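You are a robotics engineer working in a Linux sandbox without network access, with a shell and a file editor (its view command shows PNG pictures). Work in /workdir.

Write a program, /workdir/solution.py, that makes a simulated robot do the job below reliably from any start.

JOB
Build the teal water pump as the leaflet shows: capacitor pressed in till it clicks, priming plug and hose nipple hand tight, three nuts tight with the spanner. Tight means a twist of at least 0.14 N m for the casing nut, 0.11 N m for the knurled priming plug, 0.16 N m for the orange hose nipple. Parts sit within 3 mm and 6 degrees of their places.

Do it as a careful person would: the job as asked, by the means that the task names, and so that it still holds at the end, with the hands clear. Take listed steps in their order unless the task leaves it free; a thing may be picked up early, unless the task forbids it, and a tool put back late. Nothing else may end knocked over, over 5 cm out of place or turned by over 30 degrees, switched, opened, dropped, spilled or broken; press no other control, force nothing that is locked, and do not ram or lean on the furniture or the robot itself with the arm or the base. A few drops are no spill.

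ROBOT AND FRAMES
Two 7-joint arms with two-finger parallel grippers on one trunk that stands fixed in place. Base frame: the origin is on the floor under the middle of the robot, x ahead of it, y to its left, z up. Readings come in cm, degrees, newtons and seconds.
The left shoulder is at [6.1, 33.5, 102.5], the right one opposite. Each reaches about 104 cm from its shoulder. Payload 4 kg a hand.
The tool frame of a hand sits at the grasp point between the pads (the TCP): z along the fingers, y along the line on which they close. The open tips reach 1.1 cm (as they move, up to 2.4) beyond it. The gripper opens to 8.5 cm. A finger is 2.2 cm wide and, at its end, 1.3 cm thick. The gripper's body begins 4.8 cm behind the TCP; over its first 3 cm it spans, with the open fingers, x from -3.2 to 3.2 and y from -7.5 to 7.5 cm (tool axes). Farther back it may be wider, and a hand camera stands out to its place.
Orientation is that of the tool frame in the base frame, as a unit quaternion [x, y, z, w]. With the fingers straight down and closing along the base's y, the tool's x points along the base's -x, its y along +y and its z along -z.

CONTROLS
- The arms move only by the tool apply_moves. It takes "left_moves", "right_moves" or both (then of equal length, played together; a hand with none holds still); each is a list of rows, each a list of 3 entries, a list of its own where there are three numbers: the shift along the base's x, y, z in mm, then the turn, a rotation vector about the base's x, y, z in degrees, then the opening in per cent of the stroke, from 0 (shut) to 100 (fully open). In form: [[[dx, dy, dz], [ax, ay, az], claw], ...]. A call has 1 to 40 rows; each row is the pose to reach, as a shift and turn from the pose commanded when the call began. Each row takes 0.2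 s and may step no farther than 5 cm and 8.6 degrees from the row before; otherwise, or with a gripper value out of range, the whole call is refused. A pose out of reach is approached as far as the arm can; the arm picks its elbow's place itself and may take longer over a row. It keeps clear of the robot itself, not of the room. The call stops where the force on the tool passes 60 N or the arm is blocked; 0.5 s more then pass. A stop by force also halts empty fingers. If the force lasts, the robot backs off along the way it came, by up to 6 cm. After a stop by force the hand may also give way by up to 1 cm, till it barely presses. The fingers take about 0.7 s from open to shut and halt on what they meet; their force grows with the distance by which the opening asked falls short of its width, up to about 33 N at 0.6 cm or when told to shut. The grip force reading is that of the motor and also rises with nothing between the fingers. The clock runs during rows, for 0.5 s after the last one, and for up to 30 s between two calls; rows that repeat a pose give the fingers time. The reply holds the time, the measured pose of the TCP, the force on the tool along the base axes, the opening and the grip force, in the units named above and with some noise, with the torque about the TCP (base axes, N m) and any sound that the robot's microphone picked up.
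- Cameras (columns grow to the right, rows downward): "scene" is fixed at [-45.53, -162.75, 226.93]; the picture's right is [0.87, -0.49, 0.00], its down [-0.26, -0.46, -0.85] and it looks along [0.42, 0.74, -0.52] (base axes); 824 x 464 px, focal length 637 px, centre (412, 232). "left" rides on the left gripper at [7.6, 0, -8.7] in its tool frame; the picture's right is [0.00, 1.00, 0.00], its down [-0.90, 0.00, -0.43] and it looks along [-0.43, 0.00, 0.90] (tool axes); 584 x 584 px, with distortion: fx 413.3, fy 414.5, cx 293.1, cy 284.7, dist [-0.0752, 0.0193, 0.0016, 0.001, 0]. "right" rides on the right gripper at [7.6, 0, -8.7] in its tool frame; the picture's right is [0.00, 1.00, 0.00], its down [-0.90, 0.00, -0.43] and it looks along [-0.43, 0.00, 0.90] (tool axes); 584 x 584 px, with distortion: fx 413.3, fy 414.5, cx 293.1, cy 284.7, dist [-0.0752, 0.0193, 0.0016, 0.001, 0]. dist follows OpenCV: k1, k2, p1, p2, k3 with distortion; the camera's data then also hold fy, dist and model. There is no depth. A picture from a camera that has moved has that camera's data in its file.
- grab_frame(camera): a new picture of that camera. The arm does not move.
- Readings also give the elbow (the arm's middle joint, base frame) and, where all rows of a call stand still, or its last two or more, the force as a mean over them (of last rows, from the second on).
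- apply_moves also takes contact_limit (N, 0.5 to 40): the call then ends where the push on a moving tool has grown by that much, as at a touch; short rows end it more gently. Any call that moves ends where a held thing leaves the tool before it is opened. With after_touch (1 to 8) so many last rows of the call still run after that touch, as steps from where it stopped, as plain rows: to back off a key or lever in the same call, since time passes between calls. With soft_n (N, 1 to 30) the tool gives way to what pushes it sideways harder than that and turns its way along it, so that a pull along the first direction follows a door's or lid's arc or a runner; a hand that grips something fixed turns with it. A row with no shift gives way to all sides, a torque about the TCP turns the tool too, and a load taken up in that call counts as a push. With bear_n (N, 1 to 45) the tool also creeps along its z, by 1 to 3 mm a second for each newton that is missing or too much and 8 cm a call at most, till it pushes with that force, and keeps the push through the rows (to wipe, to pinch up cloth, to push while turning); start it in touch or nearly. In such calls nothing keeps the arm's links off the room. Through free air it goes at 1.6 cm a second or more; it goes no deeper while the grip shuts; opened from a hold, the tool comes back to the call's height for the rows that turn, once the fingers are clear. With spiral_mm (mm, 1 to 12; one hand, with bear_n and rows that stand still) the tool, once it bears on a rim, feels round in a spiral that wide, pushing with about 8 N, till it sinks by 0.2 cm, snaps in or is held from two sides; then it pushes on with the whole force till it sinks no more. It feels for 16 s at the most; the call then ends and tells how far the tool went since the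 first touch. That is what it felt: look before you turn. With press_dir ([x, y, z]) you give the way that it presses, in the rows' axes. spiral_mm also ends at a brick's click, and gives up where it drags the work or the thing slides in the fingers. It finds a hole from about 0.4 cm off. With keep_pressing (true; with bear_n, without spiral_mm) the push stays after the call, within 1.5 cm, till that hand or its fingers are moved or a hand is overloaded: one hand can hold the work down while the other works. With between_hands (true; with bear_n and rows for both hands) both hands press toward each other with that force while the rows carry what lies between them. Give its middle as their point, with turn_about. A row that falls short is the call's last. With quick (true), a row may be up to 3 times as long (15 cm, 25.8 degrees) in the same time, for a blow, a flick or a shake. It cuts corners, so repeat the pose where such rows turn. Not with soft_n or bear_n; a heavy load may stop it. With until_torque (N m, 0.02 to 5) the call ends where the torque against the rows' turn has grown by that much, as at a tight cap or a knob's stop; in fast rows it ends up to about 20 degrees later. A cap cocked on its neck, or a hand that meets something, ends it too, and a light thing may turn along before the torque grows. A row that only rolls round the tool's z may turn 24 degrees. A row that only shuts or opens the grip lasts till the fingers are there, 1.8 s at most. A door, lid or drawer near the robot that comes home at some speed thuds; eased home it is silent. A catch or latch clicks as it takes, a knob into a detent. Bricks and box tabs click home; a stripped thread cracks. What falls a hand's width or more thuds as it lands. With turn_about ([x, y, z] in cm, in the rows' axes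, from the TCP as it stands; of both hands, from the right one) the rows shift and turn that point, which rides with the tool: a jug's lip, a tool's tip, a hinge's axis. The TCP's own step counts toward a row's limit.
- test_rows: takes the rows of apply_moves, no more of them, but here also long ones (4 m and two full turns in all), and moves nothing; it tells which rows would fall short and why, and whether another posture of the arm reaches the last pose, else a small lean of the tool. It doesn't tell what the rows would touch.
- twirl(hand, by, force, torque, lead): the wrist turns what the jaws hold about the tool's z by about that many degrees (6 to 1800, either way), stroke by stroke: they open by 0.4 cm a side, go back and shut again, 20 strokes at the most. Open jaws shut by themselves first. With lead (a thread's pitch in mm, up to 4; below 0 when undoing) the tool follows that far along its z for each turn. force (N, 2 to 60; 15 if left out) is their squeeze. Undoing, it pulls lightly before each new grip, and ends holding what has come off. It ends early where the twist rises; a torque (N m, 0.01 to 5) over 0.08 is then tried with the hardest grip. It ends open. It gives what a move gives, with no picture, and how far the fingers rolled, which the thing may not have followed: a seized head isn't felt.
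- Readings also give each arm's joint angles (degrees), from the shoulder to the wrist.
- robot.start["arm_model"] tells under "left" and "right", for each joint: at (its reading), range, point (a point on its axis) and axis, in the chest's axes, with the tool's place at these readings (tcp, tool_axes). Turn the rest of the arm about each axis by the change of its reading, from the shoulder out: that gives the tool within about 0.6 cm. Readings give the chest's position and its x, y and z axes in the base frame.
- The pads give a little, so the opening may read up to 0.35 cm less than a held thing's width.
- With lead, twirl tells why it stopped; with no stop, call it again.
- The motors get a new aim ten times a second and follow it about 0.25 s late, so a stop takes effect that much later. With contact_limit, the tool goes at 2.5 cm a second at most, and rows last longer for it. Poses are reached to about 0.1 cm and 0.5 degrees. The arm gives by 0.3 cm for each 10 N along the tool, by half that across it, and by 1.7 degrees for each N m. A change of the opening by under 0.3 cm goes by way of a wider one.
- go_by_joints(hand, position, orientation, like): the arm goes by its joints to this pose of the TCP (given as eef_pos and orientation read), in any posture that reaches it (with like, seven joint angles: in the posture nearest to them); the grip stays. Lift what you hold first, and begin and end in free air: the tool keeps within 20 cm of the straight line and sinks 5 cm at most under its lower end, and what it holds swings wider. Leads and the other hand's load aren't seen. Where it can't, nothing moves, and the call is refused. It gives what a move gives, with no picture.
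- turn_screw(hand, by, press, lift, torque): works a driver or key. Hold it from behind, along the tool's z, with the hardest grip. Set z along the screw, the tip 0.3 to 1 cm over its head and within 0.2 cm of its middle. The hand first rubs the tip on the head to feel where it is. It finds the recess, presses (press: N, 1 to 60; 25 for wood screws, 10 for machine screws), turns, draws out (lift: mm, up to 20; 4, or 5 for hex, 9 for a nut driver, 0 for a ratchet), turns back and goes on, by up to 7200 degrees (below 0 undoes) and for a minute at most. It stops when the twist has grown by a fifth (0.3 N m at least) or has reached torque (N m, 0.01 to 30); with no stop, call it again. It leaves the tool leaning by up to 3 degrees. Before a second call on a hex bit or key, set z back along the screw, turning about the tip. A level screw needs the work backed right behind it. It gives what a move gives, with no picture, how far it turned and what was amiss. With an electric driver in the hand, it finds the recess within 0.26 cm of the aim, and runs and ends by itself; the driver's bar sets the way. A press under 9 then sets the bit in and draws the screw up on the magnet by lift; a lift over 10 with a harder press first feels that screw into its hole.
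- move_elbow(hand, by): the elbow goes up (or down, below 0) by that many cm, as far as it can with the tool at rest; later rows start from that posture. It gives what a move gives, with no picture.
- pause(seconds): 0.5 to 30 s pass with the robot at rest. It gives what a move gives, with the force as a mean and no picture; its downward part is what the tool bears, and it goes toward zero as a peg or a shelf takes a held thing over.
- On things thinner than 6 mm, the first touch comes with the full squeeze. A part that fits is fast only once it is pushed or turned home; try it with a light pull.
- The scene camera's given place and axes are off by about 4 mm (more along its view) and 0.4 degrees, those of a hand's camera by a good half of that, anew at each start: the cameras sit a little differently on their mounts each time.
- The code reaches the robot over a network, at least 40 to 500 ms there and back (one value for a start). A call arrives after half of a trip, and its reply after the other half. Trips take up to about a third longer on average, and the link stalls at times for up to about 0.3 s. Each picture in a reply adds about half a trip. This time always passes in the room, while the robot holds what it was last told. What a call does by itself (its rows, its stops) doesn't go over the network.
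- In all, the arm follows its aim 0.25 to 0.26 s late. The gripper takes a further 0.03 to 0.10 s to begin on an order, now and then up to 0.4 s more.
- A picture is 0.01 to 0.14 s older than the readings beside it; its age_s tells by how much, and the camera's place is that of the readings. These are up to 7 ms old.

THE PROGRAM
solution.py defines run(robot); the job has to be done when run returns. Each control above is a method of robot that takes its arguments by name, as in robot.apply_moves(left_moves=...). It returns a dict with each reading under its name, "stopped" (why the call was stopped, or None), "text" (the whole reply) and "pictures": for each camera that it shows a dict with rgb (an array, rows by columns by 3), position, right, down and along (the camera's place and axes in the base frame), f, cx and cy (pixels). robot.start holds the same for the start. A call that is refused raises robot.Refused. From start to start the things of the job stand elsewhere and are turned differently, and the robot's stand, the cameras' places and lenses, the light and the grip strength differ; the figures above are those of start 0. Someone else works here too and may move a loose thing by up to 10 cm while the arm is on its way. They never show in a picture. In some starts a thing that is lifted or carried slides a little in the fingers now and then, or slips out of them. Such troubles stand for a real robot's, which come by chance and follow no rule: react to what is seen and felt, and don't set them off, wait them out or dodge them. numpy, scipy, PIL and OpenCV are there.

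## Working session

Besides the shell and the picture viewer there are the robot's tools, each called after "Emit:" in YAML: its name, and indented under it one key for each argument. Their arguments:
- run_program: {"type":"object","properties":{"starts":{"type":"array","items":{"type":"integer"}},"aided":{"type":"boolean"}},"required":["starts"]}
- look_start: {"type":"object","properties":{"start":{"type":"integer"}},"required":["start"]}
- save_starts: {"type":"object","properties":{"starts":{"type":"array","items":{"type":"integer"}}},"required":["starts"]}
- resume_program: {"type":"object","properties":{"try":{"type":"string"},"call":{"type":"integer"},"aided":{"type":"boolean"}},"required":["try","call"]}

Start 0 reads:
t: 0.0
left_eef_pos: [53.5, 45.98, 102.94]
left_orientation: [0.0, 1.0, 0.0, 0.0]
left_force: [0.5, -0.5, -0.1]
left_wrist_torque: [-0.01, -0.03, 0.0]
left_width: 8.54
left_grip_force: 0.0
left_joint angles: [14.0, 31.3, 50.7, 77.0, -23.9, 82.6, -144.5]
left_elbow: [27.68, 28.29, 138.37]
right_eef_pos: [37.56, 2.46, 109.54]
right_orientation: [0.0, 1.0, 0.0, 0.0]
right_force: [0.1, 0.7, 0.6]
right_wrist_torque: [0.0, -0.02, -0.03]
right_width: 8.5
right_grip_force: 0.1
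right_joint angles: [49.1, 22.4, 1.5, 69.3, -0.6, 88.4, 132.3]
right_elbow: [16.89, -21.2, 141.17]
chest position: [-0.01, -0.02, 102.47]
chest axes: [[1.0, 0.0, 0.0], [0.0, 1.0, 0.0], [0.0, 0.0, 1.0]]
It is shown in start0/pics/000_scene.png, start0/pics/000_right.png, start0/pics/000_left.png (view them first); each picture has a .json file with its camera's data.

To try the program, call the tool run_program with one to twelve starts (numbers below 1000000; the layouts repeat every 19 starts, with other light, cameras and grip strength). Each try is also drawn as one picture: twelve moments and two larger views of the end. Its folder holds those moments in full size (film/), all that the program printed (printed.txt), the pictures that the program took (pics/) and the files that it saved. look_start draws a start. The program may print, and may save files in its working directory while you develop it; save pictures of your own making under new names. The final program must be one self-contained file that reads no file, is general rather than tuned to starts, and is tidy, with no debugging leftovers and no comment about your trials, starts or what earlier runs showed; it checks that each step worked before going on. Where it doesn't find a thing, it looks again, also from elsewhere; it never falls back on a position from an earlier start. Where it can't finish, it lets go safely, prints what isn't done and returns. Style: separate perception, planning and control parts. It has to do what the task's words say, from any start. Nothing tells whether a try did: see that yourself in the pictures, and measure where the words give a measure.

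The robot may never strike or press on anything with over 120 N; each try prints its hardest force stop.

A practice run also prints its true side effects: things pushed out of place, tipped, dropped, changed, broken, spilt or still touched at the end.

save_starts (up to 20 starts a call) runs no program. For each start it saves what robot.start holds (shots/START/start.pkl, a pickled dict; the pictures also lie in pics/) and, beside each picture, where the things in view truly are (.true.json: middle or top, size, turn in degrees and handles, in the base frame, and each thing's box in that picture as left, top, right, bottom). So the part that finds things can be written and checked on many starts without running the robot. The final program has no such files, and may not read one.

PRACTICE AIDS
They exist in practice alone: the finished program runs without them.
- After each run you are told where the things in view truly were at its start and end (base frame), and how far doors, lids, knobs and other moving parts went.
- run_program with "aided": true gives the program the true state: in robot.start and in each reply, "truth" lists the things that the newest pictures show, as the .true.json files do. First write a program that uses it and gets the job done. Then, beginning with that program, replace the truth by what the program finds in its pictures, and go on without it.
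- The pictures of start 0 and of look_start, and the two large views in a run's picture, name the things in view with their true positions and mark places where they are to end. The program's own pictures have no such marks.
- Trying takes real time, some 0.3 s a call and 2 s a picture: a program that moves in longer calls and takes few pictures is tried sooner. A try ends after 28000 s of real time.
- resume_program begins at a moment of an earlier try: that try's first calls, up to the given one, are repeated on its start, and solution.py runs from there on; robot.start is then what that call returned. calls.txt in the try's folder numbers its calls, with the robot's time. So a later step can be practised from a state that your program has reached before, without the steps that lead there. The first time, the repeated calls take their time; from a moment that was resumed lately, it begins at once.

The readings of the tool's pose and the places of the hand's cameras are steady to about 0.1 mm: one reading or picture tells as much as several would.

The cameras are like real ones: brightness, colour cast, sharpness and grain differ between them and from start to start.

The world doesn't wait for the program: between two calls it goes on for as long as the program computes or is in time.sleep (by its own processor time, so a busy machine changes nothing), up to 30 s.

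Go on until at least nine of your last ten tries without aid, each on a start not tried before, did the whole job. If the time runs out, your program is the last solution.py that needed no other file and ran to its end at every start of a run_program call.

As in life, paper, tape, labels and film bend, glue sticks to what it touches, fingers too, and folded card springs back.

```bash
cd /workdir; ls -laR . | head -100; nproc; free -g; python3 -c "import cv2, numpy, scipy; print(cv2.__version__, numpy.__version__, scipy.__version__)"; python3 --version
```

```text
.:
total 16
drwxr-xr-x  4 agent agent 4096 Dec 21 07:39 .
drwxr-xr-x 22 root  root  4096 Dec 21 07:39 ..
drwxr-xr-x  2 agent agent 4096 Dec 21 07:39 pics
drwxr-xr-x  3 agent agent 4096 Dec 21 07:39 start0

./pics:
total 8
drwxr-xr-x 2 agent agent 4096 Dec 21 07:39 .
drwxr-xr-x 4 agent agent 4096 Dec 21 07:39 ..

./start0:
total 12
drwxr-xr-x 3 agent agent 4096 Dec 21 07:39 .
drwxr-xr-x 4 agent agent 4096 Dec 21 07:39 ..
drwxr-xr-x 2 agent agent 4096 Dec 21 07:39 pics

./start0/pics:
total 1396
drwxr-xr-x 2 agent agent   4096 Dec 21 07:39 .
drwxr-xr-x 3 agent agent   4096 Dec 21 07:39 ..
-rw-r--r-- 1 agent agent    272 Jan  1  1970 000_left.json
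-rw-r--r-- 1 agent agent 422527 Jan  1  1970 000_left.png
-rw-r--r-- 1 agent agent    266 Jan  1  1970 000_right.json
-rw-r--r-- 1 agent agent 428761 Jan  1  1970 000_right.png
-rw-r--r-- 1 agent agent    197 Jan  1  1970 000_scene.json
-rw-r--r-- 1 agent agent 551134 Jan  1  1970 000_scene.png
2
               total        used        free      shared  buff/cache   available
Mem:               3           0           3           0           0           3
Swap:              0           0           0
4.12.0 2.3.5 1.16.1
Python 3.13.15
```

View /workdir/start0/pics/000_scene.png

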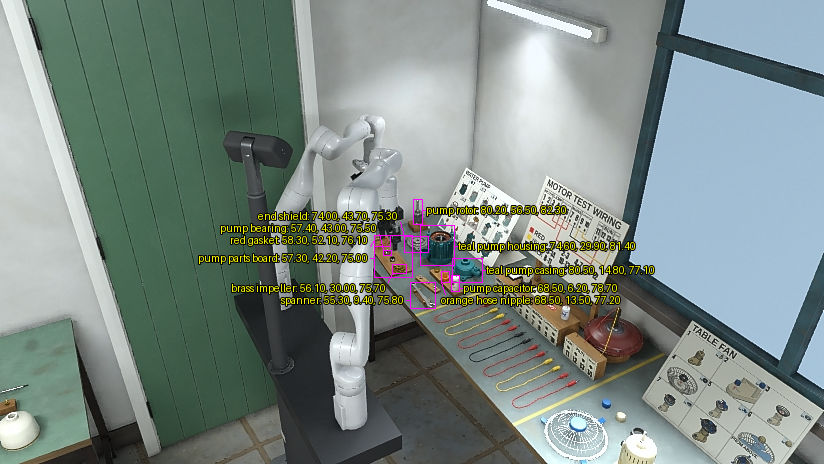

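View /workdir/start0/pics/000_right.png

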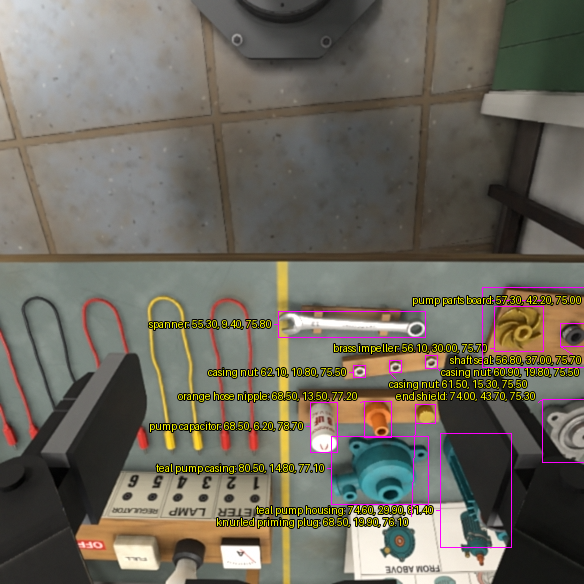

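View /workdir/start0/pics/000_left.png

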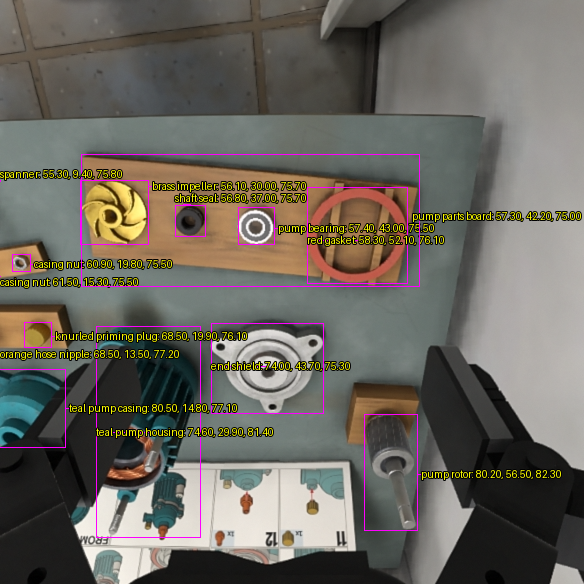

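Emit:
save_starts:
  starts: [0,1,2,3,4,5,6,7,8,9,10,11,12,13,14,15,16,17,18]

```text
shots/0: start.pkl, pics/000_scene.true.json, pics/000_right.true.json, pics/000_left.true.json
shots/1: start.pkl, pics/000_scene.true.json, pics/000_right.true.json, pics/000_left.true.json
shots/2: start.pkl, pics/000_scene.true.json, pics/000_right.true.json, pics/000_left.true.json
shots/3: start.pkl, pics/000_scene.true.json, pics/000_right.true.json, pics/000_left.true.json
shots/4: start.pkl, pics/000_scene.true.json, pics/000_right.true.json, pics/000_left.true.json
shots/5: start.pkl, pics/000_scene.true.json, pics/000_right.true.json, pics/000_left.true.json
shots/6: start.pkl, pics/000_scene.true.json, pics/000_right.true.json, pics/000_left.true.json
shots/7: start.pkl, pics/000_scene.true.json, pics/000_right.true.json, pics/000_left.true.json
shots/8: start.pkl, pics/000_scene.true.json, pics/000_right.true.json, pics/000_left.true.json
shots/9: start.pkl, pics/000_scene.true.json, pics/000_right.true.json, pics/000_left.true.json
shots/10: start.pkl, pics/000_scene.true.json, pics/000_right.true.json, pics/000_left.true.json
shots/11: start.pkl, pics/000_scene.true.json, pics/000_right.true.json, pics/000_left.true.json
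shots/12: start.pkl, pics/000_scene.true.json, pics/000_right.true.json, pics/000_left.true.json
shots/13: start.pkl, pics/000_scene.true.json, pics/000_right.true.json, pics/000_left.true.json
shots/14: start.pkl, pics/000_scene.true.json, pics/000_right.true.json, pics/000_left.true.json
shots/15: start.pkl, pics/000_scene.true.json, pics/000_right.true.json, pics/000_left.true.json
shots/16: start.pkl, pics/000_scene.true.json, pics/000_right.true.json, pics/000_left.true.json
shots/17: start.pkl, pics/000_scene.true.json, pics/000_right.true.json, pics/000_left.true.json
shots/18: start.pkl, pics/000_scene.true.json, pics/000_right.true.json, pics/000_left.true.json
```

```bash
cd /workdir; cat start0/pics/*.json; echo; ls shots shots/0 shots/0/pics; cat shots/0/pics/*left.true.json
```

```text
{"position": [45.95, 46.01, 111.66], "right": [-0.0005, 1.0, -0.0009], "down": [0.9031, 0.0008, 0.4295], "along": [0.4295, -0.0006, -0.9031], "f": 413.3, "cx": 293.1, "cy": 284.7, "fy": 414.5, "dist": [-0.0752, 0.0193, 0.0016, 0.001, 0], "model": "radial", "age_s": 0.034}{"position": [29.94, 2.48, 118.3], "right": [-0.0005, 1.0, -0.0013], "down": [0.903, 0.001, 0.4296], "along": [0.4296, -0.001, -0.903], "f": 413.3, "cx": 293.1, "cy": 284.7, "fy": 414.5, "dist": [-0.0752, 0.0193, 0.0016, 0.001, 0], "model": "radial", "age_s": 0.049}{"position": [-45.53, -162.75, 226.93], "right": [0.8723, -0.489, 0.0], "down": [-0.256, -0.4566, -0.8521], "along": [0.4167, 0.7432, -0.5234], "f": 637.4, "cx": 412.0, "cy": 232.0, "age_s": 0.101}
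shots:
0
1
10
11
12
13
14
15
16
17
18
2
3
4
5
6
7
8
9

shots/0:
pics
start.pkl

shots/0/pics:
000_left.json
000_left.png
000_left.true.json
000_right.json
000_right.png
000_right.true.json
000_scene.json
000_scene.png
000_scene.true.json
{"time_s": 0.0, "things": [{"name": "teal pump housing", "centre": [74.6, 29.9, 81.4], "size": [11.6, 16.0, 14.9], "yaw": -90.0, "tilt": 0, "foot_top_z": [74.0, 88.9], "box": [96, 326, 200, 537]}, {"name": "pump rotor", "centre": [80.2, 56.5, 82.3], "size": [4.4, 4.4, 13.4], "yaw": -95.0, "tilt": 0, "foot_top_z": [75.6, 89.0], "box": [364, 414, 417, 530]}, {"name": "pump bearing", "centre": [57.4, 43.0, 75.5], "size": [3.2, 3.2, 1.0], "yaw": -96.0, "tilt": 0, "foot_top_z": [75.0, 76.0], "box": [238, 207, 274, 244]}, {"name": "end shield", "centre": [74.0, 43.7, 75.3], "size": [11.8, 11.4, 2.6], "yaw": -87.0, "tilt": 0, "foot_top_z": [74.0, 76.6], "box": [211, 323, 323, 413]}, {"name": "red gasket", "centre": [58.3, 52.1, 76.1], "size": [9.0, 9.0, 0.2], "yaw": -96.0, "tilt": 0, "foot_top_z": [76.0, 76.2], "box": [307, 187, 407, 283]}, {"name": "shaft seal", "centre": [56.8, 37.0, 75.7], "size": [2.4, 2.4, 1.4], "yaw": -96.0, "tilt": 0, "foot_top_z": [75.0, 76.4], "box": [175, 205, 205, 236]}, {"name": "brass impeller", "centre": [56.1, 30.0, 75.7], "size": [5.8, 5.8, 1.5], "yaw": -96.0, "tilt": 0, "foot_top_z": [75.0, 76.5], "box": [80, 180, 148, 244]}, {"name": "teal pump casing", "centre": [80.5, 14.8, 77.1], "size": [13.3, 11.2, 6.2], "yaw": -101.0, "tilt": 0, "foot_top_z": [74.0, 80.2], "box": [-13, 369, 65, 447]}, {"name": "pump capacitor", "centre": [68.5, 6.2, 78.7], "size": [3.0, 3.0, 5.8], "yaw": -90.0, "tilt": 0, "foot_top_z": [75.8, 81.6]}, {"name": "casing nut", "centre": [60.9, 19.8, 75.5], "size": [1.3, 1.5, 0.6], "yaw": -82.0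, "tilt": 0, "foot_top_z": [75.2, 75.8], "box": [12, 254, 30, 271]}, {"name": "casing nut", "centre": [61.5, 15.3, 75.5], "size": [1.3, 1.5, 0.6], "yaw": -82.0, "tilt": 0, "foot_top_z": [75.2, 75.8], "box": [-14, 263, -10, 274]}, {"name": "casing nut", "centre": [62.1, 10.8, 75.5], "size": [1.3, 1.5, 0.6], "yaw": -82.0, "tilt": 0, "foot_top_z": [75.2, 75.8]}, {"name": "knurled priming plug", "centre": [68.5, 19.9, 76.1], "size": [2.2, 2.2, 2.2], "yaw": -90.0, "tilt": 0, "foot_top_z": [75.0, 77.2], "box": [24, 322, 51, 347]}, {"name": "orange hose nipple", "centre": [68.5, 13.5, 77.2], "size": [3.3, 3.3, 4.7], "yaw": -90.0, "tilt": 0, "foot_top_z": [74.9, 79.6], "box": [-14, 319, -1, 350]}, {"name": "pump parts board", "centre": [57.3, 42.2, 75.0], "size": [30.0, 9.6, 2.0], "yaw": -96.0, "tilt": 0, "foot_top_z": [74.0, 76.0], "box": [81, 154, 419, 286]}, {"name": "spanner", "centre": [55.3, 9.4, 75.8], "size": [17.4, 3.0, 0.9], "yaw": -92.0, "tilt": 2, "foot_top_z": [75.3, 76.3], "handles": [[55.3, 9.3, 75.8]], "box": [-13, 206, -10, 220]}]}
```

```bash
cd /workdir; python3 -c "
import pickle,json
s=pickle.load(open('shots/0/start.pkl','rb'))
for k,v in s.items():
    if k=='pictures': print({c:list(p.keys()) for c,p in v.items()})
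    else: print(k,':',v)
"
python3 - <<'E'
import json
for n in range(19):
    T={}
    for c in ['scene','left','right']:
        for t in json.load(open(f'/workdir/shots/{n}/pics/000_{c}.true.json'))['things']:
            T[(t['name'],tuple(t['centre']))]=t
    print(n, '; '.join(f"{k[0].split()[-1]} {k[1][0]:.0f},{k[1][1]:.0f} y{t['yaw']:.0f}" for k,t in T.items()), 'z',[t['foot_top_z'][0] for k,t in T.items() if 'housing' in k[0]])
E
```

```text
stopped : None
text : t: 0.0
left_eef_pos: [53.5, 45.98, 102.94]
left_orientation: [0.0, 1.0, 0.0, 0.0]
left_force: [0.5, -0.5, -0.1]
left_wrist_torque: [-0.01, -0.03, 0.0]
left_width: 8.54
left_grip_force: 0.0
left_joint angles: [14.0, 31.3, 50.7, 77.0, -23.9, 82.6, -144.5]
left_elbow: [27.68, 28.29, 138.37]
right_eef_pos: [37.56, 2.46, 109.54]
right_orientation: [0.0, 1.0, 0.0, 0.0]
right_force: [0.1, 0.7, 0.6]
right_wrist_torque: [0.0, -0.02, -0.03]
right_width: 8.5
right_grip_force: 0.1
right_joint angles: [49.1, 22.4, 1.5, 69.3, -0.6, 88.4, 132.3]
right_elbow: [16.89, -21.2, 141.17]
chest position: [-0.01, -0.02, 102.47]
chest axes: [[1.0, 0.0, 0.0], [0.0, 1.0, 0.0], [0.0, 0.0, 1.0]]
t : 0.0
left_eef_pos : [53.5, 45.98, 102.94]
left_orientation : [0.0, 1.0, 0.0, 0.0]
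left_force : [0.5, -0.5, -0.1]
left_wrist_torque : [-0.01, -0.03, 0.0]
left_width : 8.54
left_grip_force : 0.0
left_joint angles : [14.0, 31.3, 50.7, 77.0, -23.9, 82.6, -144.5]
left_elbow : [27.68, 28.29, 138.37]
right_eef_pos : [37.56, 2.46, 109.54]
right_orientation : [0.0, 1.0, 0.0, 0.0]
right_force : [0.1, 0.7, 0.6]
right_wrist_torque : [0.0, -0.02, -0.03]
right_width : 8.5
right_grip_force : 0.1
right_joint angles : [49.1, 22.4, 1.5, 69.3, -0.6, 88.4, 132.3]
right_elbow : [16.89, -21.2, 141.17]
chest position : [-0.01, -0.02, 102.47]
chest axes : [[1.0, 0.0, 0.0], [0.0, 1.0, 0.0], [0.0, 0.0, 1.0]]
{'scene': ['position', 'right', 'down', 'along', 'f', 'cx', 'cy', 'age_s', 'rgb'], 'right': ['position', 'right', 'down', 'along', 'f', 'cx', 'cy', 'fy', 'dist', 'model', 'age_s', 'rgb'], 'left': ['position', 'right', 'down', 'along', 'f', 'cx', 'cy', 'fy', 'dist', 'model', 'age_s', 'rgb']}
arm_model : {'left': {'at': [13.95, 31.28, 50.66, 77.03, -23.89, 82.59, -144.49], 'range': [[-175.0, 175.0], [-126.0, 126.0], [-175.0, 175.0], [2.0, 145.0], [-175.0, 175.0], [-117.0, 117.0], [-175.0, 175.0]], 'point': [[6.0, 33.0, -12.84], [6.13, 33.52, 0.0], [16.88, 31.51, 17.98], [27.8, 28.38, 35.7], [44.93, 39.89, 32.76], [53.49, 45.98, 31.4], [53.5, 45.97, 14.65]], 'axis': [[0.0, 0.0, -1.0], [0.2411, 0.9705, 0.0], [0.5039, -0.1252, 0.8547], [-0.4887, 0.7745, 0.4016], [0.8071, 0.5761, -0.1289], [-0.581, 0.8139, 0.0], [0.0001, 0.0001, -1.0]], 'slides': [False, False, False, False, False, False, False], 'tcp': [53.5, 45.97, 0.45], 'tool_axes': [[-1.0, -0.0001, -0.0001], [-0.0001, 1.0, 0.0001], [0.0001, 0.0001, -1.0]]}, 'right': {'at': [49.11, 22.36, 1.49, 69.29, -0.57, 88.36, 132.28], 'range': [[-175.0, 175.0], [-126.0, 126.0], [-175.0, 175.0], [2.0, 145.0], [-175.0, 175.0], [-117.0, 117.0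], [-175.0, 175.0]], 'point': [[6.0, -33.0, -12.84], [6.41, -33.35, 0.0], [12.13, -27.72, 19.46], [16.89, -21.24, 38.91], [30.44, -5.4, 38.31], [37.55, 2.45, 38.0], [37.54, 2.46, 21.26]], 'axis': [[0.0, 0.0, 1.0], [-0.756, 0.6546, 0.0], [-0.249, -0.2876, -0.9248], [-0.74, 0.6726, -0.0099], [-0.6725, -0.7395, 0.0286], [-0.7398, 0.6728, 0.0], [-0.0001, -0.0001, 1.0]], 'slides': [False, False, False, False, False, False, False], 'tcp': [37.54, 2.46, 7.05], 'tool_axes': [[-1.0, 0.0001, -0.0001], [0.0001, 1.0, 0.0001], [0.0001, 0.0001, -1.0]]}}
0 housing 75,30 y-90; rotor 80,56 y-95; bearing 57,43 y-96; shield 74,44 y-87; gasket 58,52 y-96; seal 57,37 y-96; impeller 56,30 y-96; casing 80,15 y-101; capacitor 68,6 y-90; nut 61,20 y-82; nut 62,15 y-82; nut 62,11 y-82; plug 68,20 y-90; nipple 68,14 y-90; board 57,42 y-96; spanner 55,9 y-92 z [74.0]Traceback (most recent call last):
  File "<stdin>", line 7, in <module>
  File "<stdin>", line 7, in <genexpr>
KeyError: 'yaw'
```

```bash
cd /workdir; python3 - <<'E'
import json,pickle
for n in range(19):
    T={}
    for c in ['scene','left','right']:
        for t in json.load(open(f'/workdir/shots/{n}/pics/000_{c}.true.json'))['things']:
            if 'yaw' not in t: 
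                if n==1: print(t)
                continue
            T[(t['name'],tuple(t['centre']))]=t
    s=pickle.load(open(f'shots/{n}/start.pkl','rb'))
    print(n, '; '.join(f"{k[0].split()[-1][:4]} {k[1][0]:.0f},{k[1][1]:.0f} y{t['yaw']:.0f}" for k,t in T.items()), 'z',[t['foot_top_z'][0] for k,t in T.items() if 'housing' in k[0]], s['left_eef_pos'], s['right_eef_pos'],s['chest position'])
E
```

```text
0 hous 75,30 y-90; roto 80,56 y-95; bear 57,43 y-96; shie 74,44 y-87; gask 58,52 y-96; seal 57,37 y-96; impe 56,30 y-96; casi 80,15 y-101; capa 68,6 y-90; nut 61,20 y-82; nut 62,15 y-82; nut 62,11 y-82; plug 68,20 y-90; nipp 68,14 y-90; boar 57,42 y-96; span 55,9 y-92 z [74.0] [53.5, 45.98, 102.94] [37.56, 2.46, 109.54] [-0.01, -0.02, 102.47]
{'name': 'left rim clip', 'centre': [56.8, -63.0, 74.8], 'moves': 'turns', 'axis': [0.87, 0.5, 0.0], 'pivot': [57.2, -63.7, 74.6], 'now': 110.0, 'shut_open': [0.0, 110.0]}
{'name': 'left rim clip', 'centre': [56.8, -63.0, 74.8], 'moves': 'turns', 'axis': [0.87, 0.5, 0.0], 'pivot': [57.2, -63.7, 74.6], 'now': 110.0, 'shut_open': [0.0, 110.0]}
{'name': 'left rim clip', 'centre': [56.8, -63.0, 74.8], 'moves': 'turns', 'axis': [0.87, 0.5, 0.0], 'pivot': [57.2, -63.7, 74.6], 'now': 110.0, 'shut_open': [0.0, 110.0], 'box': [156, 231, 177, 251]}
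1 hous 77,30 y-90; roto 72,56 y-82; bear 56,43 y-87; shie 71,43 y-92; gask 56,52 y-87; seal 56,37 y-87; impe 57,30 y-87; casi 83,14 y-94; capa 72,3 y-89; nut 63,20 y-93; nut 62,15 y-93; nut 62,11 y-93; plug 71,17 y-89; nipp 71,10 y-89; boar 56,42 y-87 z [74.0] [46.2, 42.39, 102.01] [50.33, -50.15, 106.07] [0.0, 0.0, 102.48]
2 hous 75,30 y-87; roto 84,45 y-123; bear 57,46 y-89; shie 71,45 y-95; gask 57,55 y-89; seal 57,40 y-89; impe 57,33 y-89; casi 81,12 y-70; capa 68,3 y-90; nut 62,15 y-90; nut 62,11 y-90; plug 68,17 y-90; nipp 68,11 y-90; boar 57,45 y-89; guar 62,-72 y-90 z [74.0] [44.51, 43.09, 106.49] [50.53, -49.66, 103.46] [-0.01, 0.01, 102.47]
3 hous 78,31 y-91; roto 74,56 y-83; bear 57,42 y-93; shie 72,45 y-90; gask 58,51 y-93; seal 57,36 y-93; impe 57,29 y-93; casi 81,8 y-77; capa 69,3 y-86; nut 61,14 y-90; nut 61,9 y-90; nut 61,5 y-90; plug 68,16 y-86; nipp 68,10 y-86; boar 57,41 y-93; span 52,12 y-95 z [74.0] [41.87, 44.25, 108.68] [37.61, -1.25, 111.82] [0.01, -0.01, 102.49]
4 hous 81,30 y-84; roto 71,57 y-71; bear 59,41 y-88; shie 72,45 y-90; gask 58,50 y-88; seal 59,35 y-88; impe 59,28 y-88; casi 81,7 y-77; capa 67,7 y-93; nut 62,17 y-90; plug 68,21 y-93; nipp 68,14 y-93; boar 59,40 y-88; rest 71,57 y-71; guar 62,-72 y-90 z [74.0] [48.43, 50.02, 106.94] [50.31, -50.19, 110.47] [-0.0, -0.0, 102.47]
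5 hous 76,30 y-86; roto 83,52 y-98; bear 58,42 y-90; shie 72,45 y-90; gask 58,51 y-90; seal 58,36 y-90; impe 58,29 y-90; casi 82,14 y-81; capa 69,4 y-83; nut 60,10 y-85; nut 61,6 y-85; plug 68,18 y-83; nipp 68,11 y-83; boar 58,41 y-90; span 52,15 y-99; rest 52,15 y-99 z [74.0] [49.18, 49.27, 102.99] [37.51, -2.87, 105.25] [-0.01, -0.0, 102.46]
6 hous 74,31 y-88; roto 84,49 y-63; bear 57,45 y-89; shie 72,45 y-90; gask 57,54 y-89; seal 58,39 y-89; impe 58,32 y-89; casi 81,9 y-87; capa 69,2 y-93; nut 62,23 y-95; nut 62,18 y-95; nut 62,14 y-95; plug 70,16 y-93; nipp 69,10 y-93; boar 57,44 y-89 z [74.0] [38.01, 46.6, 112.74] [38.88, -44.94, 111.63] [-0.0, 0.0, 102.49]
7 hous 75,31 y-94; roto 85,55 y-70; bear 56,43 y-88; shie 70,45 y-87; gask 56,53 y-88; seal 56,37 y-88; impe 57,30 y-88; casi 81,15 y-107; capa 69,5 y-81; nut 61,17 y-86; nut 61,13 y-86; nut 61,8 y-86; plug 67,19 y-81; nipp 68,12 y-81; span 54,11 y-81; rest 54,11 y-81 z [74.0] [29.5, 35.27, 110.21] [37.61, 0.65, 104.53] [0.01, -0.0, 102.49]
8 hous 76,30 y-95; roto 85,50 y-107; bear 56,41 y-94; shie 71,48 y-113; gask 56,50 y-94; seal 55,35 y-94; impe 55,28 y-94; casi 81,10 y-82; capa 70,4 y-83; nut 62,19 y-91; nut 62,14 y-91; nut 62,10 y-91; plug 68,18 y-83; nipp 69,11 y-83; boar 56,40 y-94; span 56,5 y-92 z [74.0] [45.94, 39.99, 102.54] [37.63, -0.64, 102.91] [0.01, -0.0, 102.48]
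9 hous 73,30 y-87; roto 83,52 y-93; bear 56,42 y-94; shie 72,45 y-90; gask 56,51 y-94; seal 55,36 y-94; impe 55,29 y-94; casi 80,13 y-101; capa 69,6 y-83; plug 67,20 y-83; nipp 68,13 y-83; boar 56,41 y-94; guar 62,-72 y-90; rest 83,52 y-93 z [74.0] [53.09, 49.52, 102.95] [50.64, -49.32, 104.56] [-0.01, -0.02, 102.5]
10 hous 77,30 y-90; roto 84,50 y-118; bear 57,42 y-98; shie 72,45 y-90; gask 58,51 y-98; seal 56,36 y-98; impe 55,29 y-98; casi 81,14 y-96; capa 68,5 y-88; nut 62,17 y-90; nut 62,13 y-90; nut 62,8 y-90; plug 68,19 y-88; nipp 68,12 y-88; span 55,11 y-106; rest 55,11 y-106 z [74.0] [29.32, 35.44, 106.8] [37.58, -1.12, 107.83] [0.01, -0.01, 102.47]
11 hous 76,30 y-88; roto 85,55 y-98; bear 58,47 y-90; shie 73,44 y-93; gask 58,56 y-90; seal 58,41 y-90; impe 58,34 y-90; casi 82,14 y-99; capa 69,4 y-87; nut 62,14 y-91; nut 62,10 y-91; nut 62,5 y-91; plug 68,18 y-87; nipp 68,12 y-87; boar 58,46 y-90 z [74.0] [47.34, 41.12, 111.61] [37.39, -4.03, 103.18] [-0.0, 0.02, 102.47]
12 hous 76,30 y-90; roto 81,56 y-92; bear 57,39 y-86; shie 76,44 y-91; gask 57,48 y-86; seal 58,33 y-86; impe 58,26 y-86; casi 81,12 y-66; capa 68,5 y-86; nut 62,17 y-90; nut 62,13 y-90; nut 62,8 y-90; plug 67,19 y-86; nipp 68,13 y-86; span 56,8 y-84; boar 57,38 y-86 z [74.0] [45.88, 51.23, 104.5] [37.6, -1.26, 102.35] [0.0, -0.02, 102.48]
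13 hous 76,30 y-88; roto 83,49 y-80; bear 59,41 y-91; shie 72,45 y-90; gask 59,50 y-91; seal 59,35 y-91; impe 58,28 y-91; casi 82,15 y-83; capa 71,6 y-78; nut 61,14 y-88; nut 61,10 y-88; nut 61,5 y-88; plug 69,20 y-78; nipp 70,13 y-78; boar 59,40 y-91; span 55,6 y-96 z [74.0] [50.75, 44.86, 103.7] [37.46, -3.39, 111.13] [0.0, -0.01, 102.48]
14 hous 74,31 y-93; roto 81,56 y-81; bear 55,40 y-90; shie 77,45 y-88; gask 55,50 y-90; seal 55,34 y-90; impe 55,28 y-90; casi 80,8 y-68; capa 68,6 y-94; nut 61,18 y-99; nut 60,13 y-99; nut 59,9 y-99; plug 69,19 y-94; nipp 68,13 y-94; span 54,10 y-87; boar 55,40 y-90 z [74.0] [47.64, 40.76, 109.97] [37.58, 1.71, 105.57] [-0.0, -0.01, 102.48]
15 hous 78,31 y-87; roto 74,55 y-93; bear 57,46 y-91; shie 72,45 y-90; gask 57,55 y-91; seal 57,40 y-91; impe 57,33 y-91; casi 82,15 y-88; capa 68,3 y-92; nut 62,24 y-84; nut 62,20 y-84; nut 62,16 y-84; plug 69,17 y-92; nipp 68,10 y-92; boar 57,45 y-91 z [74.0] [47.72, 42.04, 105.38] [50.75, -48.96, 108.92] [-0.0, 0.01, 102.46]
16 hous 76,31 y-86; roto 83,47 y-98; bear 58,43 y-88; shie 72,45 y-90; gask 57,52 y-88; seal 58,37 y-88; impe 58,30 y-88; casi 83,11 y-80; capa 70,3 y-91; nut 63,16 y-91; nut 63,12 y-91; nut 63,7 y-91; plug 70,16 y-91; nipp 70,10 y-91; boar 58,42 y-88; span 56,9 y-88 z [74.0] [46.27, 42.3, 106.2] [37.58, -1.62, 102.17] [0.0, -0.01, 102.47]
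17 hous 74,31 y-89; roto 86,45 y-96; bear 58,47 y-94; shie 74,46 y-95; gask 58,56 y-94; seal 57,41 y-94; impe 57,34 y-94; casi 82,7 y-73; capa 69,6 y-83; nut 62,17 y-90; nut 62,13 y-90; nut 62,8 y-90; plug 68,19 y-83; nipp 68,13 y-83; boar 58,46 y-94 z [74.0] [46.88, 41.67, 108.96] [37.53, -2.53, 102.17] [0.01, -0.03, 102.49]
18 hous 73,31 y-91; roto 86,45 y-95; bear 56,45 y-90; shie 71,46 y-93; gask 56,54 y-90; seal 56,39 y-90; impe 55,32 y-90; casi 82,9 y-80; capa 68,2 y-86; nut 62,20 y-92; nut 62,16 y-92; nut 62,11 y-92; plug 67,16 y-86; nipp 68,10 y-86; boar 56,44 y-90; span 55,15 y-96 z [74.0] [49.12, 47.48, 105.05] [37.53, -2.62, 105.78] [0.0, -0.0, 102.49]
```

```bash
mkdir -p /workdir/dev; cd /workdir; cat > dev/base0.py <<'E'
import numpy as np, cv2, pickle
from scipy.spatial.transform import Rotation as Rot
def pose(r,h): return np.array(r[h+'_eef_pos'],float), Rot.from_quat(r[h+'_orientation'])
DOWN=Rot.from_quat([0,1,0,0])
class R:
    def __init__(s,robot):
        s.robot=robot; s.last=robot.start
        s.cmd={h:list(pose(robot.start,h)) for h in('left','right')}
        s.claw={'left':100,'right':100}
    def move(s,h,p,R=None,claw=None,v=4.0,w=7.5,**kw):
        p0,R0=s.cmd[h]; R=R0 if R is None else R; p=np.array(p,float)
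        if claw is not None: s.claw[h]=claw
        d=p-p0; rv=(R*R0.inv()).as_rotvec(degrees=True)
        n=int(max(1,np.ceil(np.linalg.norm(d)/v),np.ceil(np.linalg.norm(rv)/w)))
        rows=[[list(d*10*(i+1)/n),list(rv*(i+1)/n),s.claw[h]] for i in range(n)]
        r=s.robot.apply_moves(**{h+'_moves':rows},**kw)
        s.last=r; s.cmd[h]=[p,R]
        pm,Rm=pose(r,h)
        print(h,'to',np.round(p,2),'err',np.round(pm-p,2),round(np.degrees((Rm*R.inv()).magnitude()),2),r['stopped'],r[h+'_joint angles'])
        return r
    def campose(s,h,pos,Rt):
        return s.move(h,np.array(pos)-Rt.apply([7.6,0,-8.7]),Rt)
def tilt(a,yaw=0): return Rot.from_euler('z',yaw,degrees=True)*Rot.from_euler('y',-a,degrees=True)*DOWN
E
cat dev/base0.py > solution.py; cat >> solution.py <<'E'
def run(robot):
    a=R(robot)
    r=a.move('left',[55,40,110])
    print(r['text']); print(r.keys(), r['pictures'].keys())
    r=a.campose('left',[66,30,112],tilt(35))
    r=robot.grab_frame(camera='left'); print(r['text'], r.keys())
    r=a.campose('left',[76,38,108],tilt(40))
    r=robot.grab_frame(camera='left')
    r=a.campose('left',[76,22,108],tilt(40))
    r=robot.grab_frame(camera='left')
E
```

```text
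(no output)
```

Emit:
run_program:
  starts: [0]
  aided: true

```text
start 0: the program ran to its end; ended at 7 s after 7 calls; force stops 0; side effects: none; picture: runs/002_start0/film.png
truly, at the start (base frame, cm): teal pump housing middle [74.6, 29.9, 81.4], turned -90.0 degrees; pump rotor middle [80.2, 56.5, 82.3], turned -95.0 degrees; pump bearing middle [57.4, 43.0, 75.5], turned -96.0 degrees; end shield middle [74.0, 43.7, 75.3], turned -87.0 degrees; red gasket middle [58.3, 52.1, 76.1], turned -96.0 degrees; shaft seal middle [56.8, 37.0, 75.7], turned -96.0 degrees; brass impeller middle [56.1, 30.0, 75.7], turned -96.0 degrees; teal pump casing middle [80.5, 14.8, 77.1], turned -101.0 degrees; pump capacitor middle [68.5, 6.2, 78.7], turned -90.0 degrees; casing nut middle [60.9, 19.8, 75.5], turned -82.0 degrees; casing nut middle [61.5, 15.3, 75.5], turned -82.0 degrees; casing nut middle [62.1, 10.8, 75.5], turned -82.0 degrees; knurled priming plug middle [68.5, 19.9, 76.1], turned -90.0 degrees; orange hose nipple middle [68.5, 13.5, 77.2], turned -90.0 degrees; pump parts board middle [57.3, 42.2, 75.0], turned -96.0 degrees; spanner middle [55.3, 9.4, 75.8], turned -92.0 degrees
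truly, at the end (base frame, cm): teal pump housing middle [74.6, 29.9, 81.4], turned -90.0 degrees; pump rotor middle [80.2, 56.5, 82.3], turned -95.0 degrees; pump bearing middle [57.4, 43.0, 75.5], turned -96.0 degrees; end shield middle [74.0, 43.7, 75.3], turned -87.0 degrees; red gasket middle [58.3, 52.1, 76.1], turned -96.0 degrees; shaft seal middle [56.8, 37.0, 75.7], turned -96.0 degrees; brass impeller middle [56.1, 30.0, 75.7], turned -96.0 degrees; teal pump casing middle [80.5, 14.8, 77.1], turned -101.0 degrees; pump capacitor middle [68.5, 6.2, 78.7], turned -90.0 degrees; casing nut middle [60.9, 19.8, 75.5], turned -82.0 degrees; casing nut middle [61.5, 15.3, 75.5], turned -82.0 degrees; casing nut middle [62.1, 10.8, 75.5], turned -82.0 degrees; knurled priming plug middle [68.5, 19.9, 76.1], turned -90.0 degrees; orange hose nipple middle [68.5, 13.5, 77.2], turned -90.0 degrees; leaflet middle [98.8, 32.6, 87.2], turned -89.0 degrees; fittings holder middle [68.5, 12.7, 74.9], turned -90.0 degrees
left to [ 55.  40. 110.] err [-0.09 -0.08 -0.02] 0.11 None [19.2, 29.8, 51.0, 65.4, -22.8, 94.4, -154.0]
t: 1.4
left_eef_pos: [54.91, 39.92, 109.98]
left_orientation: [0.0, 1.0, 0.001, 0.0]
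left_force: [-0.2, -0.1, -0.5]
left_wrist_torque: [-0.03, 0.04, -0.02]
left_width: 8.54
left_grip_force: 0.1
left_joint angles: [19.2, 29.8, 51.0, 65.4, -22.8, 94.4, -154.0]
left_elbow: [26.42, 26.79, 138.73]
right_eef_pos: [37.56, 2.46, 109.53]
right_orientation: [0.0, 1.0, 0.0, 0.0]
right_force: [0.3, -1.1, -0.2]
right_wrist_torque: [-0.01, -0.04, 0.0]
right_width: 8.5
right_grip_force: 0.0
right_joint angles: [49.1, 22.4, 1.5, 69.3, -0.6, 88.4, 132.3]
right_elbow: [16.89, -21.2, 141.17]
left joints allow a turn about the tool's z of: [360.0, -40.0]
chest position: [-0.01, -0.02, 102.47]
chest axes: [[1.0, 0.0, 0.0], [0.0, 1.0, 0.0], [0.0, 0.0, 1.0]]
dict_keys(['stopped', 'text', 't', 'left_eef_pos', 'left_orientation', 'left_force', 'left_wrist_torque', 'left_width', 'left_grip_force', 'left_joint angles', 'left_elbow', 'right_eef_pos', 'right_orientation', 'right_force', 'right_wrist_torque', 'right_width', 'right_grip_force', 'right_joint angles', 'right_elbow', "left joints allow a turn about the tool's z of", 'chest position', 'chest axes', 'truth', 'pictures']) dict_keys([])
left to [ 77.22  30.   109.23] err [ 0.02 -0.09 -0.1 ] 0.46 None [26.7, 36.9, 47.5, 65.1, -36.6, 55.1, -161.4]
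taken dict_keys(['stopped', 'text', 'taken', 'truth', 'pictures'])
left to [ 87.41  38.   106.22] err [ 0.03 -0.29  0.01] 0.16 None [10.1, 49.0, 41.1, 48.0, -45.2, 53.6, -155.6]
left to [ 87.41  22.   106.22] err [-0.02 -0.09  0.03] 0.12 None [25.5, 51.3, 46.7, 45.2, -39.2, 53.7, -173.0]
```

```bash
cd /workdir; ls runs/002_start0 runs/002_start0/pics; cat runs/002_start0/calls.txt; python3 -c "
import cv2,glob
fs=sorted(glob.glob('runs/002_start0/pics/*left.png'))[1:]
print(fs)
ims=[cv2.rotate(cv2.imread(f),cv2.ROTATE_180) for f in fs]
cv2.imwrite('/tmp/a.png',cv2.hconcat(ims))
"
```

```text
runs/002_start0:
calls.txt
film
film.png
pics
printed.txt
solution.py

runs/002_start0/pics:
000_left.json
000_left.png
000_right.json
000_right.png
000_scene.json
000_scene.png
003_left.json
003_left.png
006_left.json
006_left.png
008_left.json
008_left.png
1 1.4 s apply_moves
2 3.4 s apply_moves
3 3.4 s grab_frame
4 5.6 s apply_moves
5 5.6 s grab_frame
6 7.0 s apply_moves
7 7.1 s grab_frame
['runs/002_start0/pics/003_left.png', 'runs/002_start0/pics/006_left.png', 'runs/002_start0/pics/008_left.png']
```

View /tmp/a.png

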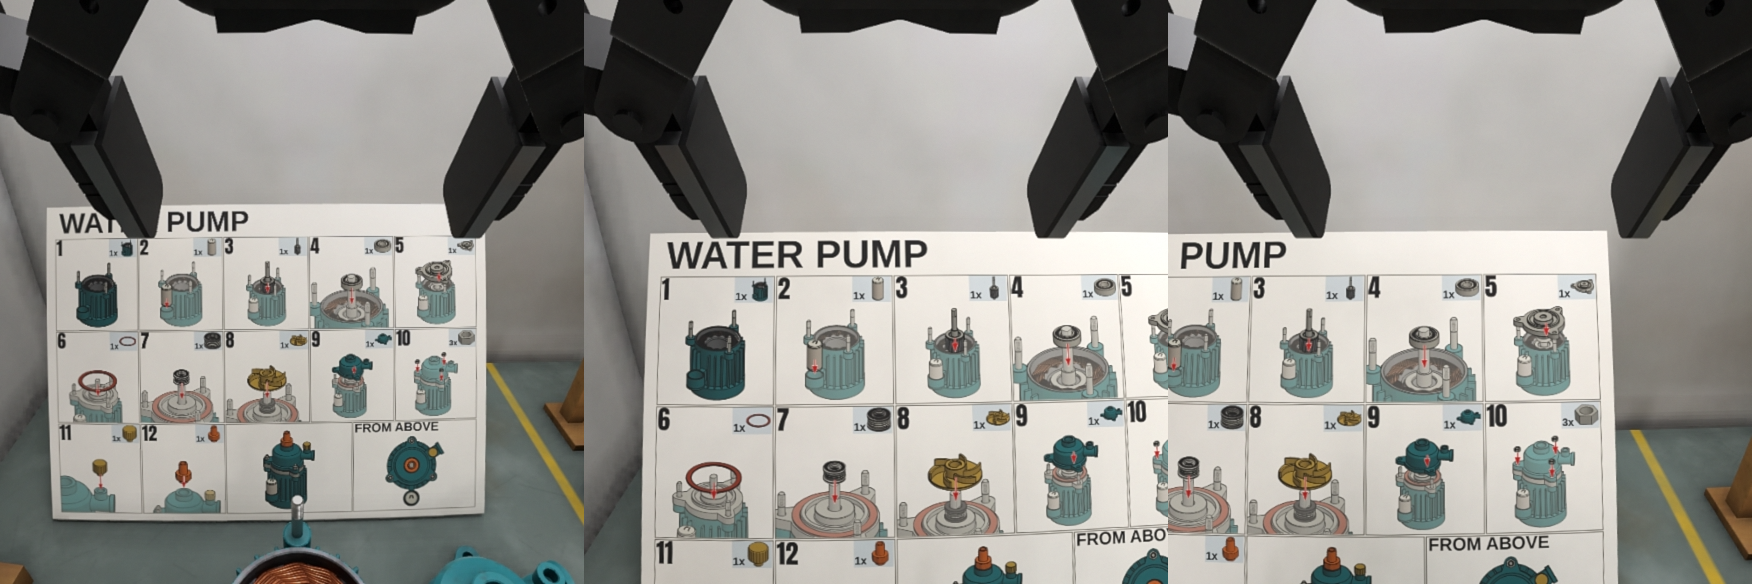

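```bash
cd /workdir; cat dev/base0.py > solution.py; cat >> solution.py <<'E'
def run(robot):
    a=R(robot)
    def shot(pos,t,yaw=0):
        a.campose('left',pos,tilt(t,yaw)); robot.grab_frame(camera='left')
    a.move('right',[37,-30,110])
    a.move('left',[55,40,110])
    shot([80,40,104],25)
    shot([80,26,104],25)
    shot([79,24,100],15)
    shot([79,40,100],15)
    # housing
    shot([70,30,104],-15)
    shot([58,30,101],10)
    shot([66,44,92],-5)
    shot([66,55,98],5)
    shot([54,34,91],-15)
    shot([54,49,91],-15)
    shot([54,30,100],-15)
    shot([54,13,92],-15)
    shot([58,13,95],0)
    shot([75,13,97],-15)
E
```

```text
(no output)
```

Emit:
run_program:
  starts: [0]
  aided: true

```text
start 0: the program ran to its end; ended at 36 s after 30 calls; force stops 0; side effects: none; picture: runs/003_start0/film.png
truly, at the start (base frame, cm): teal pump housing middle [74.6, 29.9, 81.4], turned -90.0 degrees; pump rotor middle [80.2, 56.5, 82.3], turned -95.0 degrees; pump bearing middle [57.4, 43.0, 75.5], turned -96.0 degrees; end shield middle [74.0, 43.7, 75.3], turned -87.0 degrees; red gasket middle [58.3, 52.1, 76.1], turned -96.0 degrees; shaft seal middle [56.8, 37.0, 75.7], turned -96.0 degrees; brass impeller middle [56.1, 30.0, 75.7], turned -96.0 degrees; teal pump casing middle [80.5, 14.8, 77.1], turned -101.0 degrees; pump capacitor middle [68.5, 6.2, 78.7], turned -90.0 degrees; casing nut middle [60.9, 19.8, 75.5], turned -82.0 degrees; casing nut middle [61.5, 15.3, 75.5], turned -82.0 degrees; casing nut middle [62.1, 10.8, 75.5], turned -82.0 degrees; knurled priming plug middle [68.5, 19.9, 76.1], turned -90.0 degrees; orange hose nipple middle [68.5, 13.5, 77.2], turned -90.0 degrees; pump parts board middle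 [57.3, 42.2, 75.0], turned -96.0 degrees; spanner middle [55.3, 9.4, 75.8], turned -92.0 degrees
truly, at the end (base frame, cm): teal pump housing middle [74.6, 29.9, 81.4], turned -90.0 degrees; pump rotor middle [80.2, 56.5, 82.3], turned -95.0 degrees; pump bearing middle [57.4, 43.0, 75.5], turned -96.0 degrees; end shield middle [74.0, 43.7, 75.3], turned -87.0 degrees; red gasket middle [58.3, 52.1, 76.1], turned -96.0 degrees; brass impeller middle [56.1, 30.0, 75.7], turned -96.0 degrees; teal pump casing middle [80.5, 14.8, 77.1], turned -101.0 degrees; pump capacitor middle [68.5, 6.2, 78.7], turned -90.0 degrees; casing nut middle [62.1, 10.8, 75.5], turned -82.0 degrees; orange hose nipple middle [68.5, 13.5, 77.2], turned -90.0 degrees; fittings holder middle [68.5, 12.7, 74.9], turned -90.0 degrees; nut holder middle [61.5, 15.3, 74.7], turned -82.0 degrees; leaflet middle [98.8, 32.6, 87.2], turned -89.0 degrees; red plug middle [75.5, -7.2, 74.6], turned -90.0 degrees; spanner middle [55.3, 9.4, 75.8], turned -92.0 degrees; spanner rest middle [55.3, 9.4, 74.8], turned -92.0 degrees
right to [ 37. -30. 110.] err [-0.14 -0.06  0.08] 0.11 None [19.5, -0.8, 14.2, 97.2, 0.1, 83.5, 174.7]
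left to [ 55.  40. 110.] err [ 0.03 -0.09  0.  ] 0.23 None [19.1, 30.0, 51.0, 65.1, -22.8, 94.5, -154.1]
left to [90.56 40.   99.33] err [-5.48 -0.19  1.49] 3.91 None [-5.0, 67.0, 41.4, 1.8, -43.1, 90.7, -174.3]
left to [90.56 26.   99.33] err [-5.67  2.41  1.55] 3.8 None [11.2, 66.7, 87.7, 14.0, -83.3, 90.8, -176.5]
left to [88.59 24.   93.56] err [-4.12  4.07  6.39] 5.04 None [12.2, 67.2, 87.5, 15.6, -82.7, 91.1, -175.8]
left to [88.59 40.   93.56] err [-4.24  4.01  6.37] 5.04 None [-7.1, 67.8, 84.8, 2.8, -87.1, 92.1, -170.5]
left to [75.09 30.   93.63] err [ 7.39 12.69  6.25] 31.55 None [-6.4, 67.5, 100.6, 1.4, -102.4, 96.4, -172.7]
left to [67.   30.   93.75] err [ 7.39 12.8   6.18] 31.69 None [28.7, 71.7, 106.7, 90.6, -108.7, 87.5, -117.1]
left to [72.81 44.   82.67] err [ 7.16 12.84  6.39] 31.6 None [2.4, 78.7, 98.2, 53.7, -106.5, 86.7, -129.1]
left to [74.33 55.   90.  ] err [5.88 1.74 0.3 ] 23.74 stopped in row 4 (left hand): the arm was blocked (forearm on something outside); the commanded pose is now the measured one [0.5, 77.8, 97.6, 52.9, -109.5, 88.7, -128.2]
left to [59.09 34.   80.63] err [5.89 2.23 0.25] 23.45 None [30.6, 82.7, 98.3, 84.6, -92.4, 97.2, -125.9]
left to [59.09 49.   80.63] err [5.86 2.06 0.32] 23.4 None [12.5, 81.5, 95.6, 75.9, -92.1, 97.6, -116.5]
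left to [59.09 30.   89.63] err [5.77 1.96 0.53] 23.36 None [34.7, 71.9, 99.1, 79.8, -82.2, 99.2, -133.0]
left to [59.09 13.   81.63] err [5.68 2.17 0.39] 23.32 None [50.6, 79.9, 95.6, 79.5, -88.2, 92.1, -150.3]
left to [65.6 13.  86.3] err [5.71 2.05 0.26] 23.45 None [51.9, 78.4, 98.1, 81.4, -95.0, 81.9, -148.1]
left to [80.09 13.   86.63] err [0.88 2.14 0.15] 28.5 None [27.4, 77.0, 90.2, 31.1, -88.4, 88.4, -175.5]
```

```bash
cd /workdir; cat > dev/mont.py <<'E'
import cv2,sys,glob,numpy as np
# usage: mont.py out cols scale files...
def mont(fs,out='/tmp/a.png',cols=3,scale=1.0,rot=True,crop=None):
    ims=[]
    for f in fs:
        im=cv2.imread(f) if isinstance(f,str) else f
        if crop: im=im[crop[1]:crop[3],crop[0]:crop[2]]
        if rot and not (isinstance(f,str) and 'scene' in f): im=cv2.rotate(im,cv2.ROTATE_180)
        im=cv2.resize(im,None,fx=scale,fy=scale,interpolation=cv2.INTER_CUBIC if scale>1 else cv2.INTER_AREA)
        if isinstance(f,str): cv2.putText(im,f.split('/')[-1][:-4],(3,14),0,0.5,(0,255,255),1)
        ims.append(im)
    h=max(i.shape[0] for i in ims); w=max(i.shape[1] for i in ims)
    cols=min(cols,len(ims)); rows=(len(ims)+cols-1)//cols
    M=np.zeros((rows*h,cols*w,3),np.uint8)
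    for k,i in enumerate(ims): M[(k//cols)*h:(k//cols)*h+i.shape[0],(k%cols)*w:(k%cols)*w+i.shape[1]]=i
    cv2.imwrite(out,M)
if __name__=='__main__':
    mont(sys.argv[3:],cols=int(sys.argv[1]),scale=float(sys.argv[2]))
E
ls runs/003_start0/pics/*left.png; python3 dev/mont.py 2 1.3 $(ls runs/003_start0/pics/*left.png | sed -n '2,3p')
```

```text
runs/003_start0/pics/000_left.png
runs/003_start0/pics/005_left.png
runs/003_start0/pics/007_left.png
runs/003_start0/pics/009_left.png
runs/003_start0/pics/012_left.png
runs/003_start0/pics/015_left.png
runs/003_start0/pics/017_left.png
runs/003_start0/pics/019_left.png
runs/003_start0/pics/022_left.png
runs/003_start0/pics/024_left.png
runs/003_start0/pics/026_left.png
runs/003_start0/pics/029_left.png
runs/003_start0/pics/031_left.png
runs/003_start0/pics/033_left.png
runs/003_start0/pics/036_left.png
```

View /tmp/a.png

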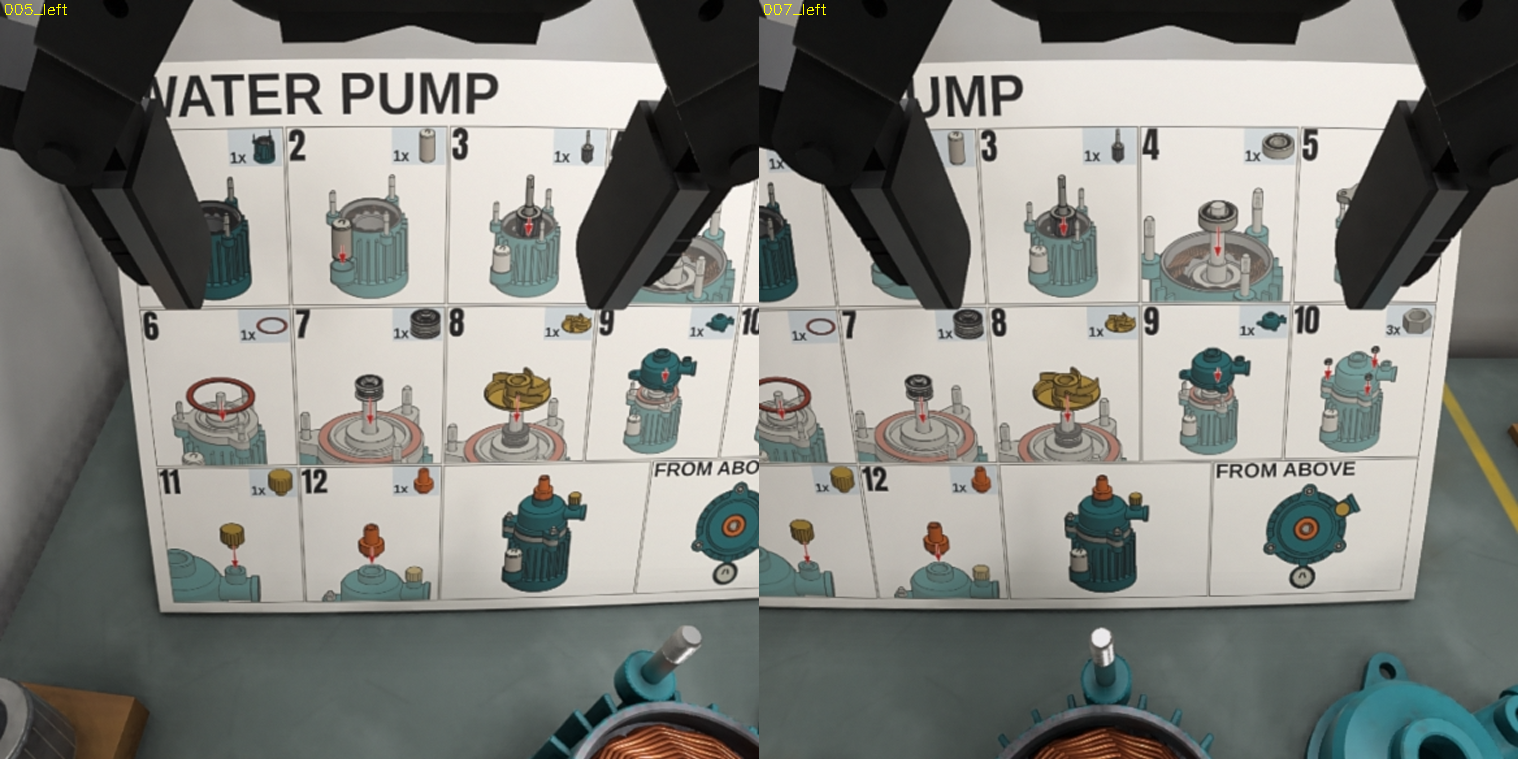

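```bash
cd /workdir; python3 dev/mont.py 3 1 $(ls runs/003_start0/pics/*left.png | sed -n '7p;8p;10p;12p;13p;15p')
```

```text
(no output)
```

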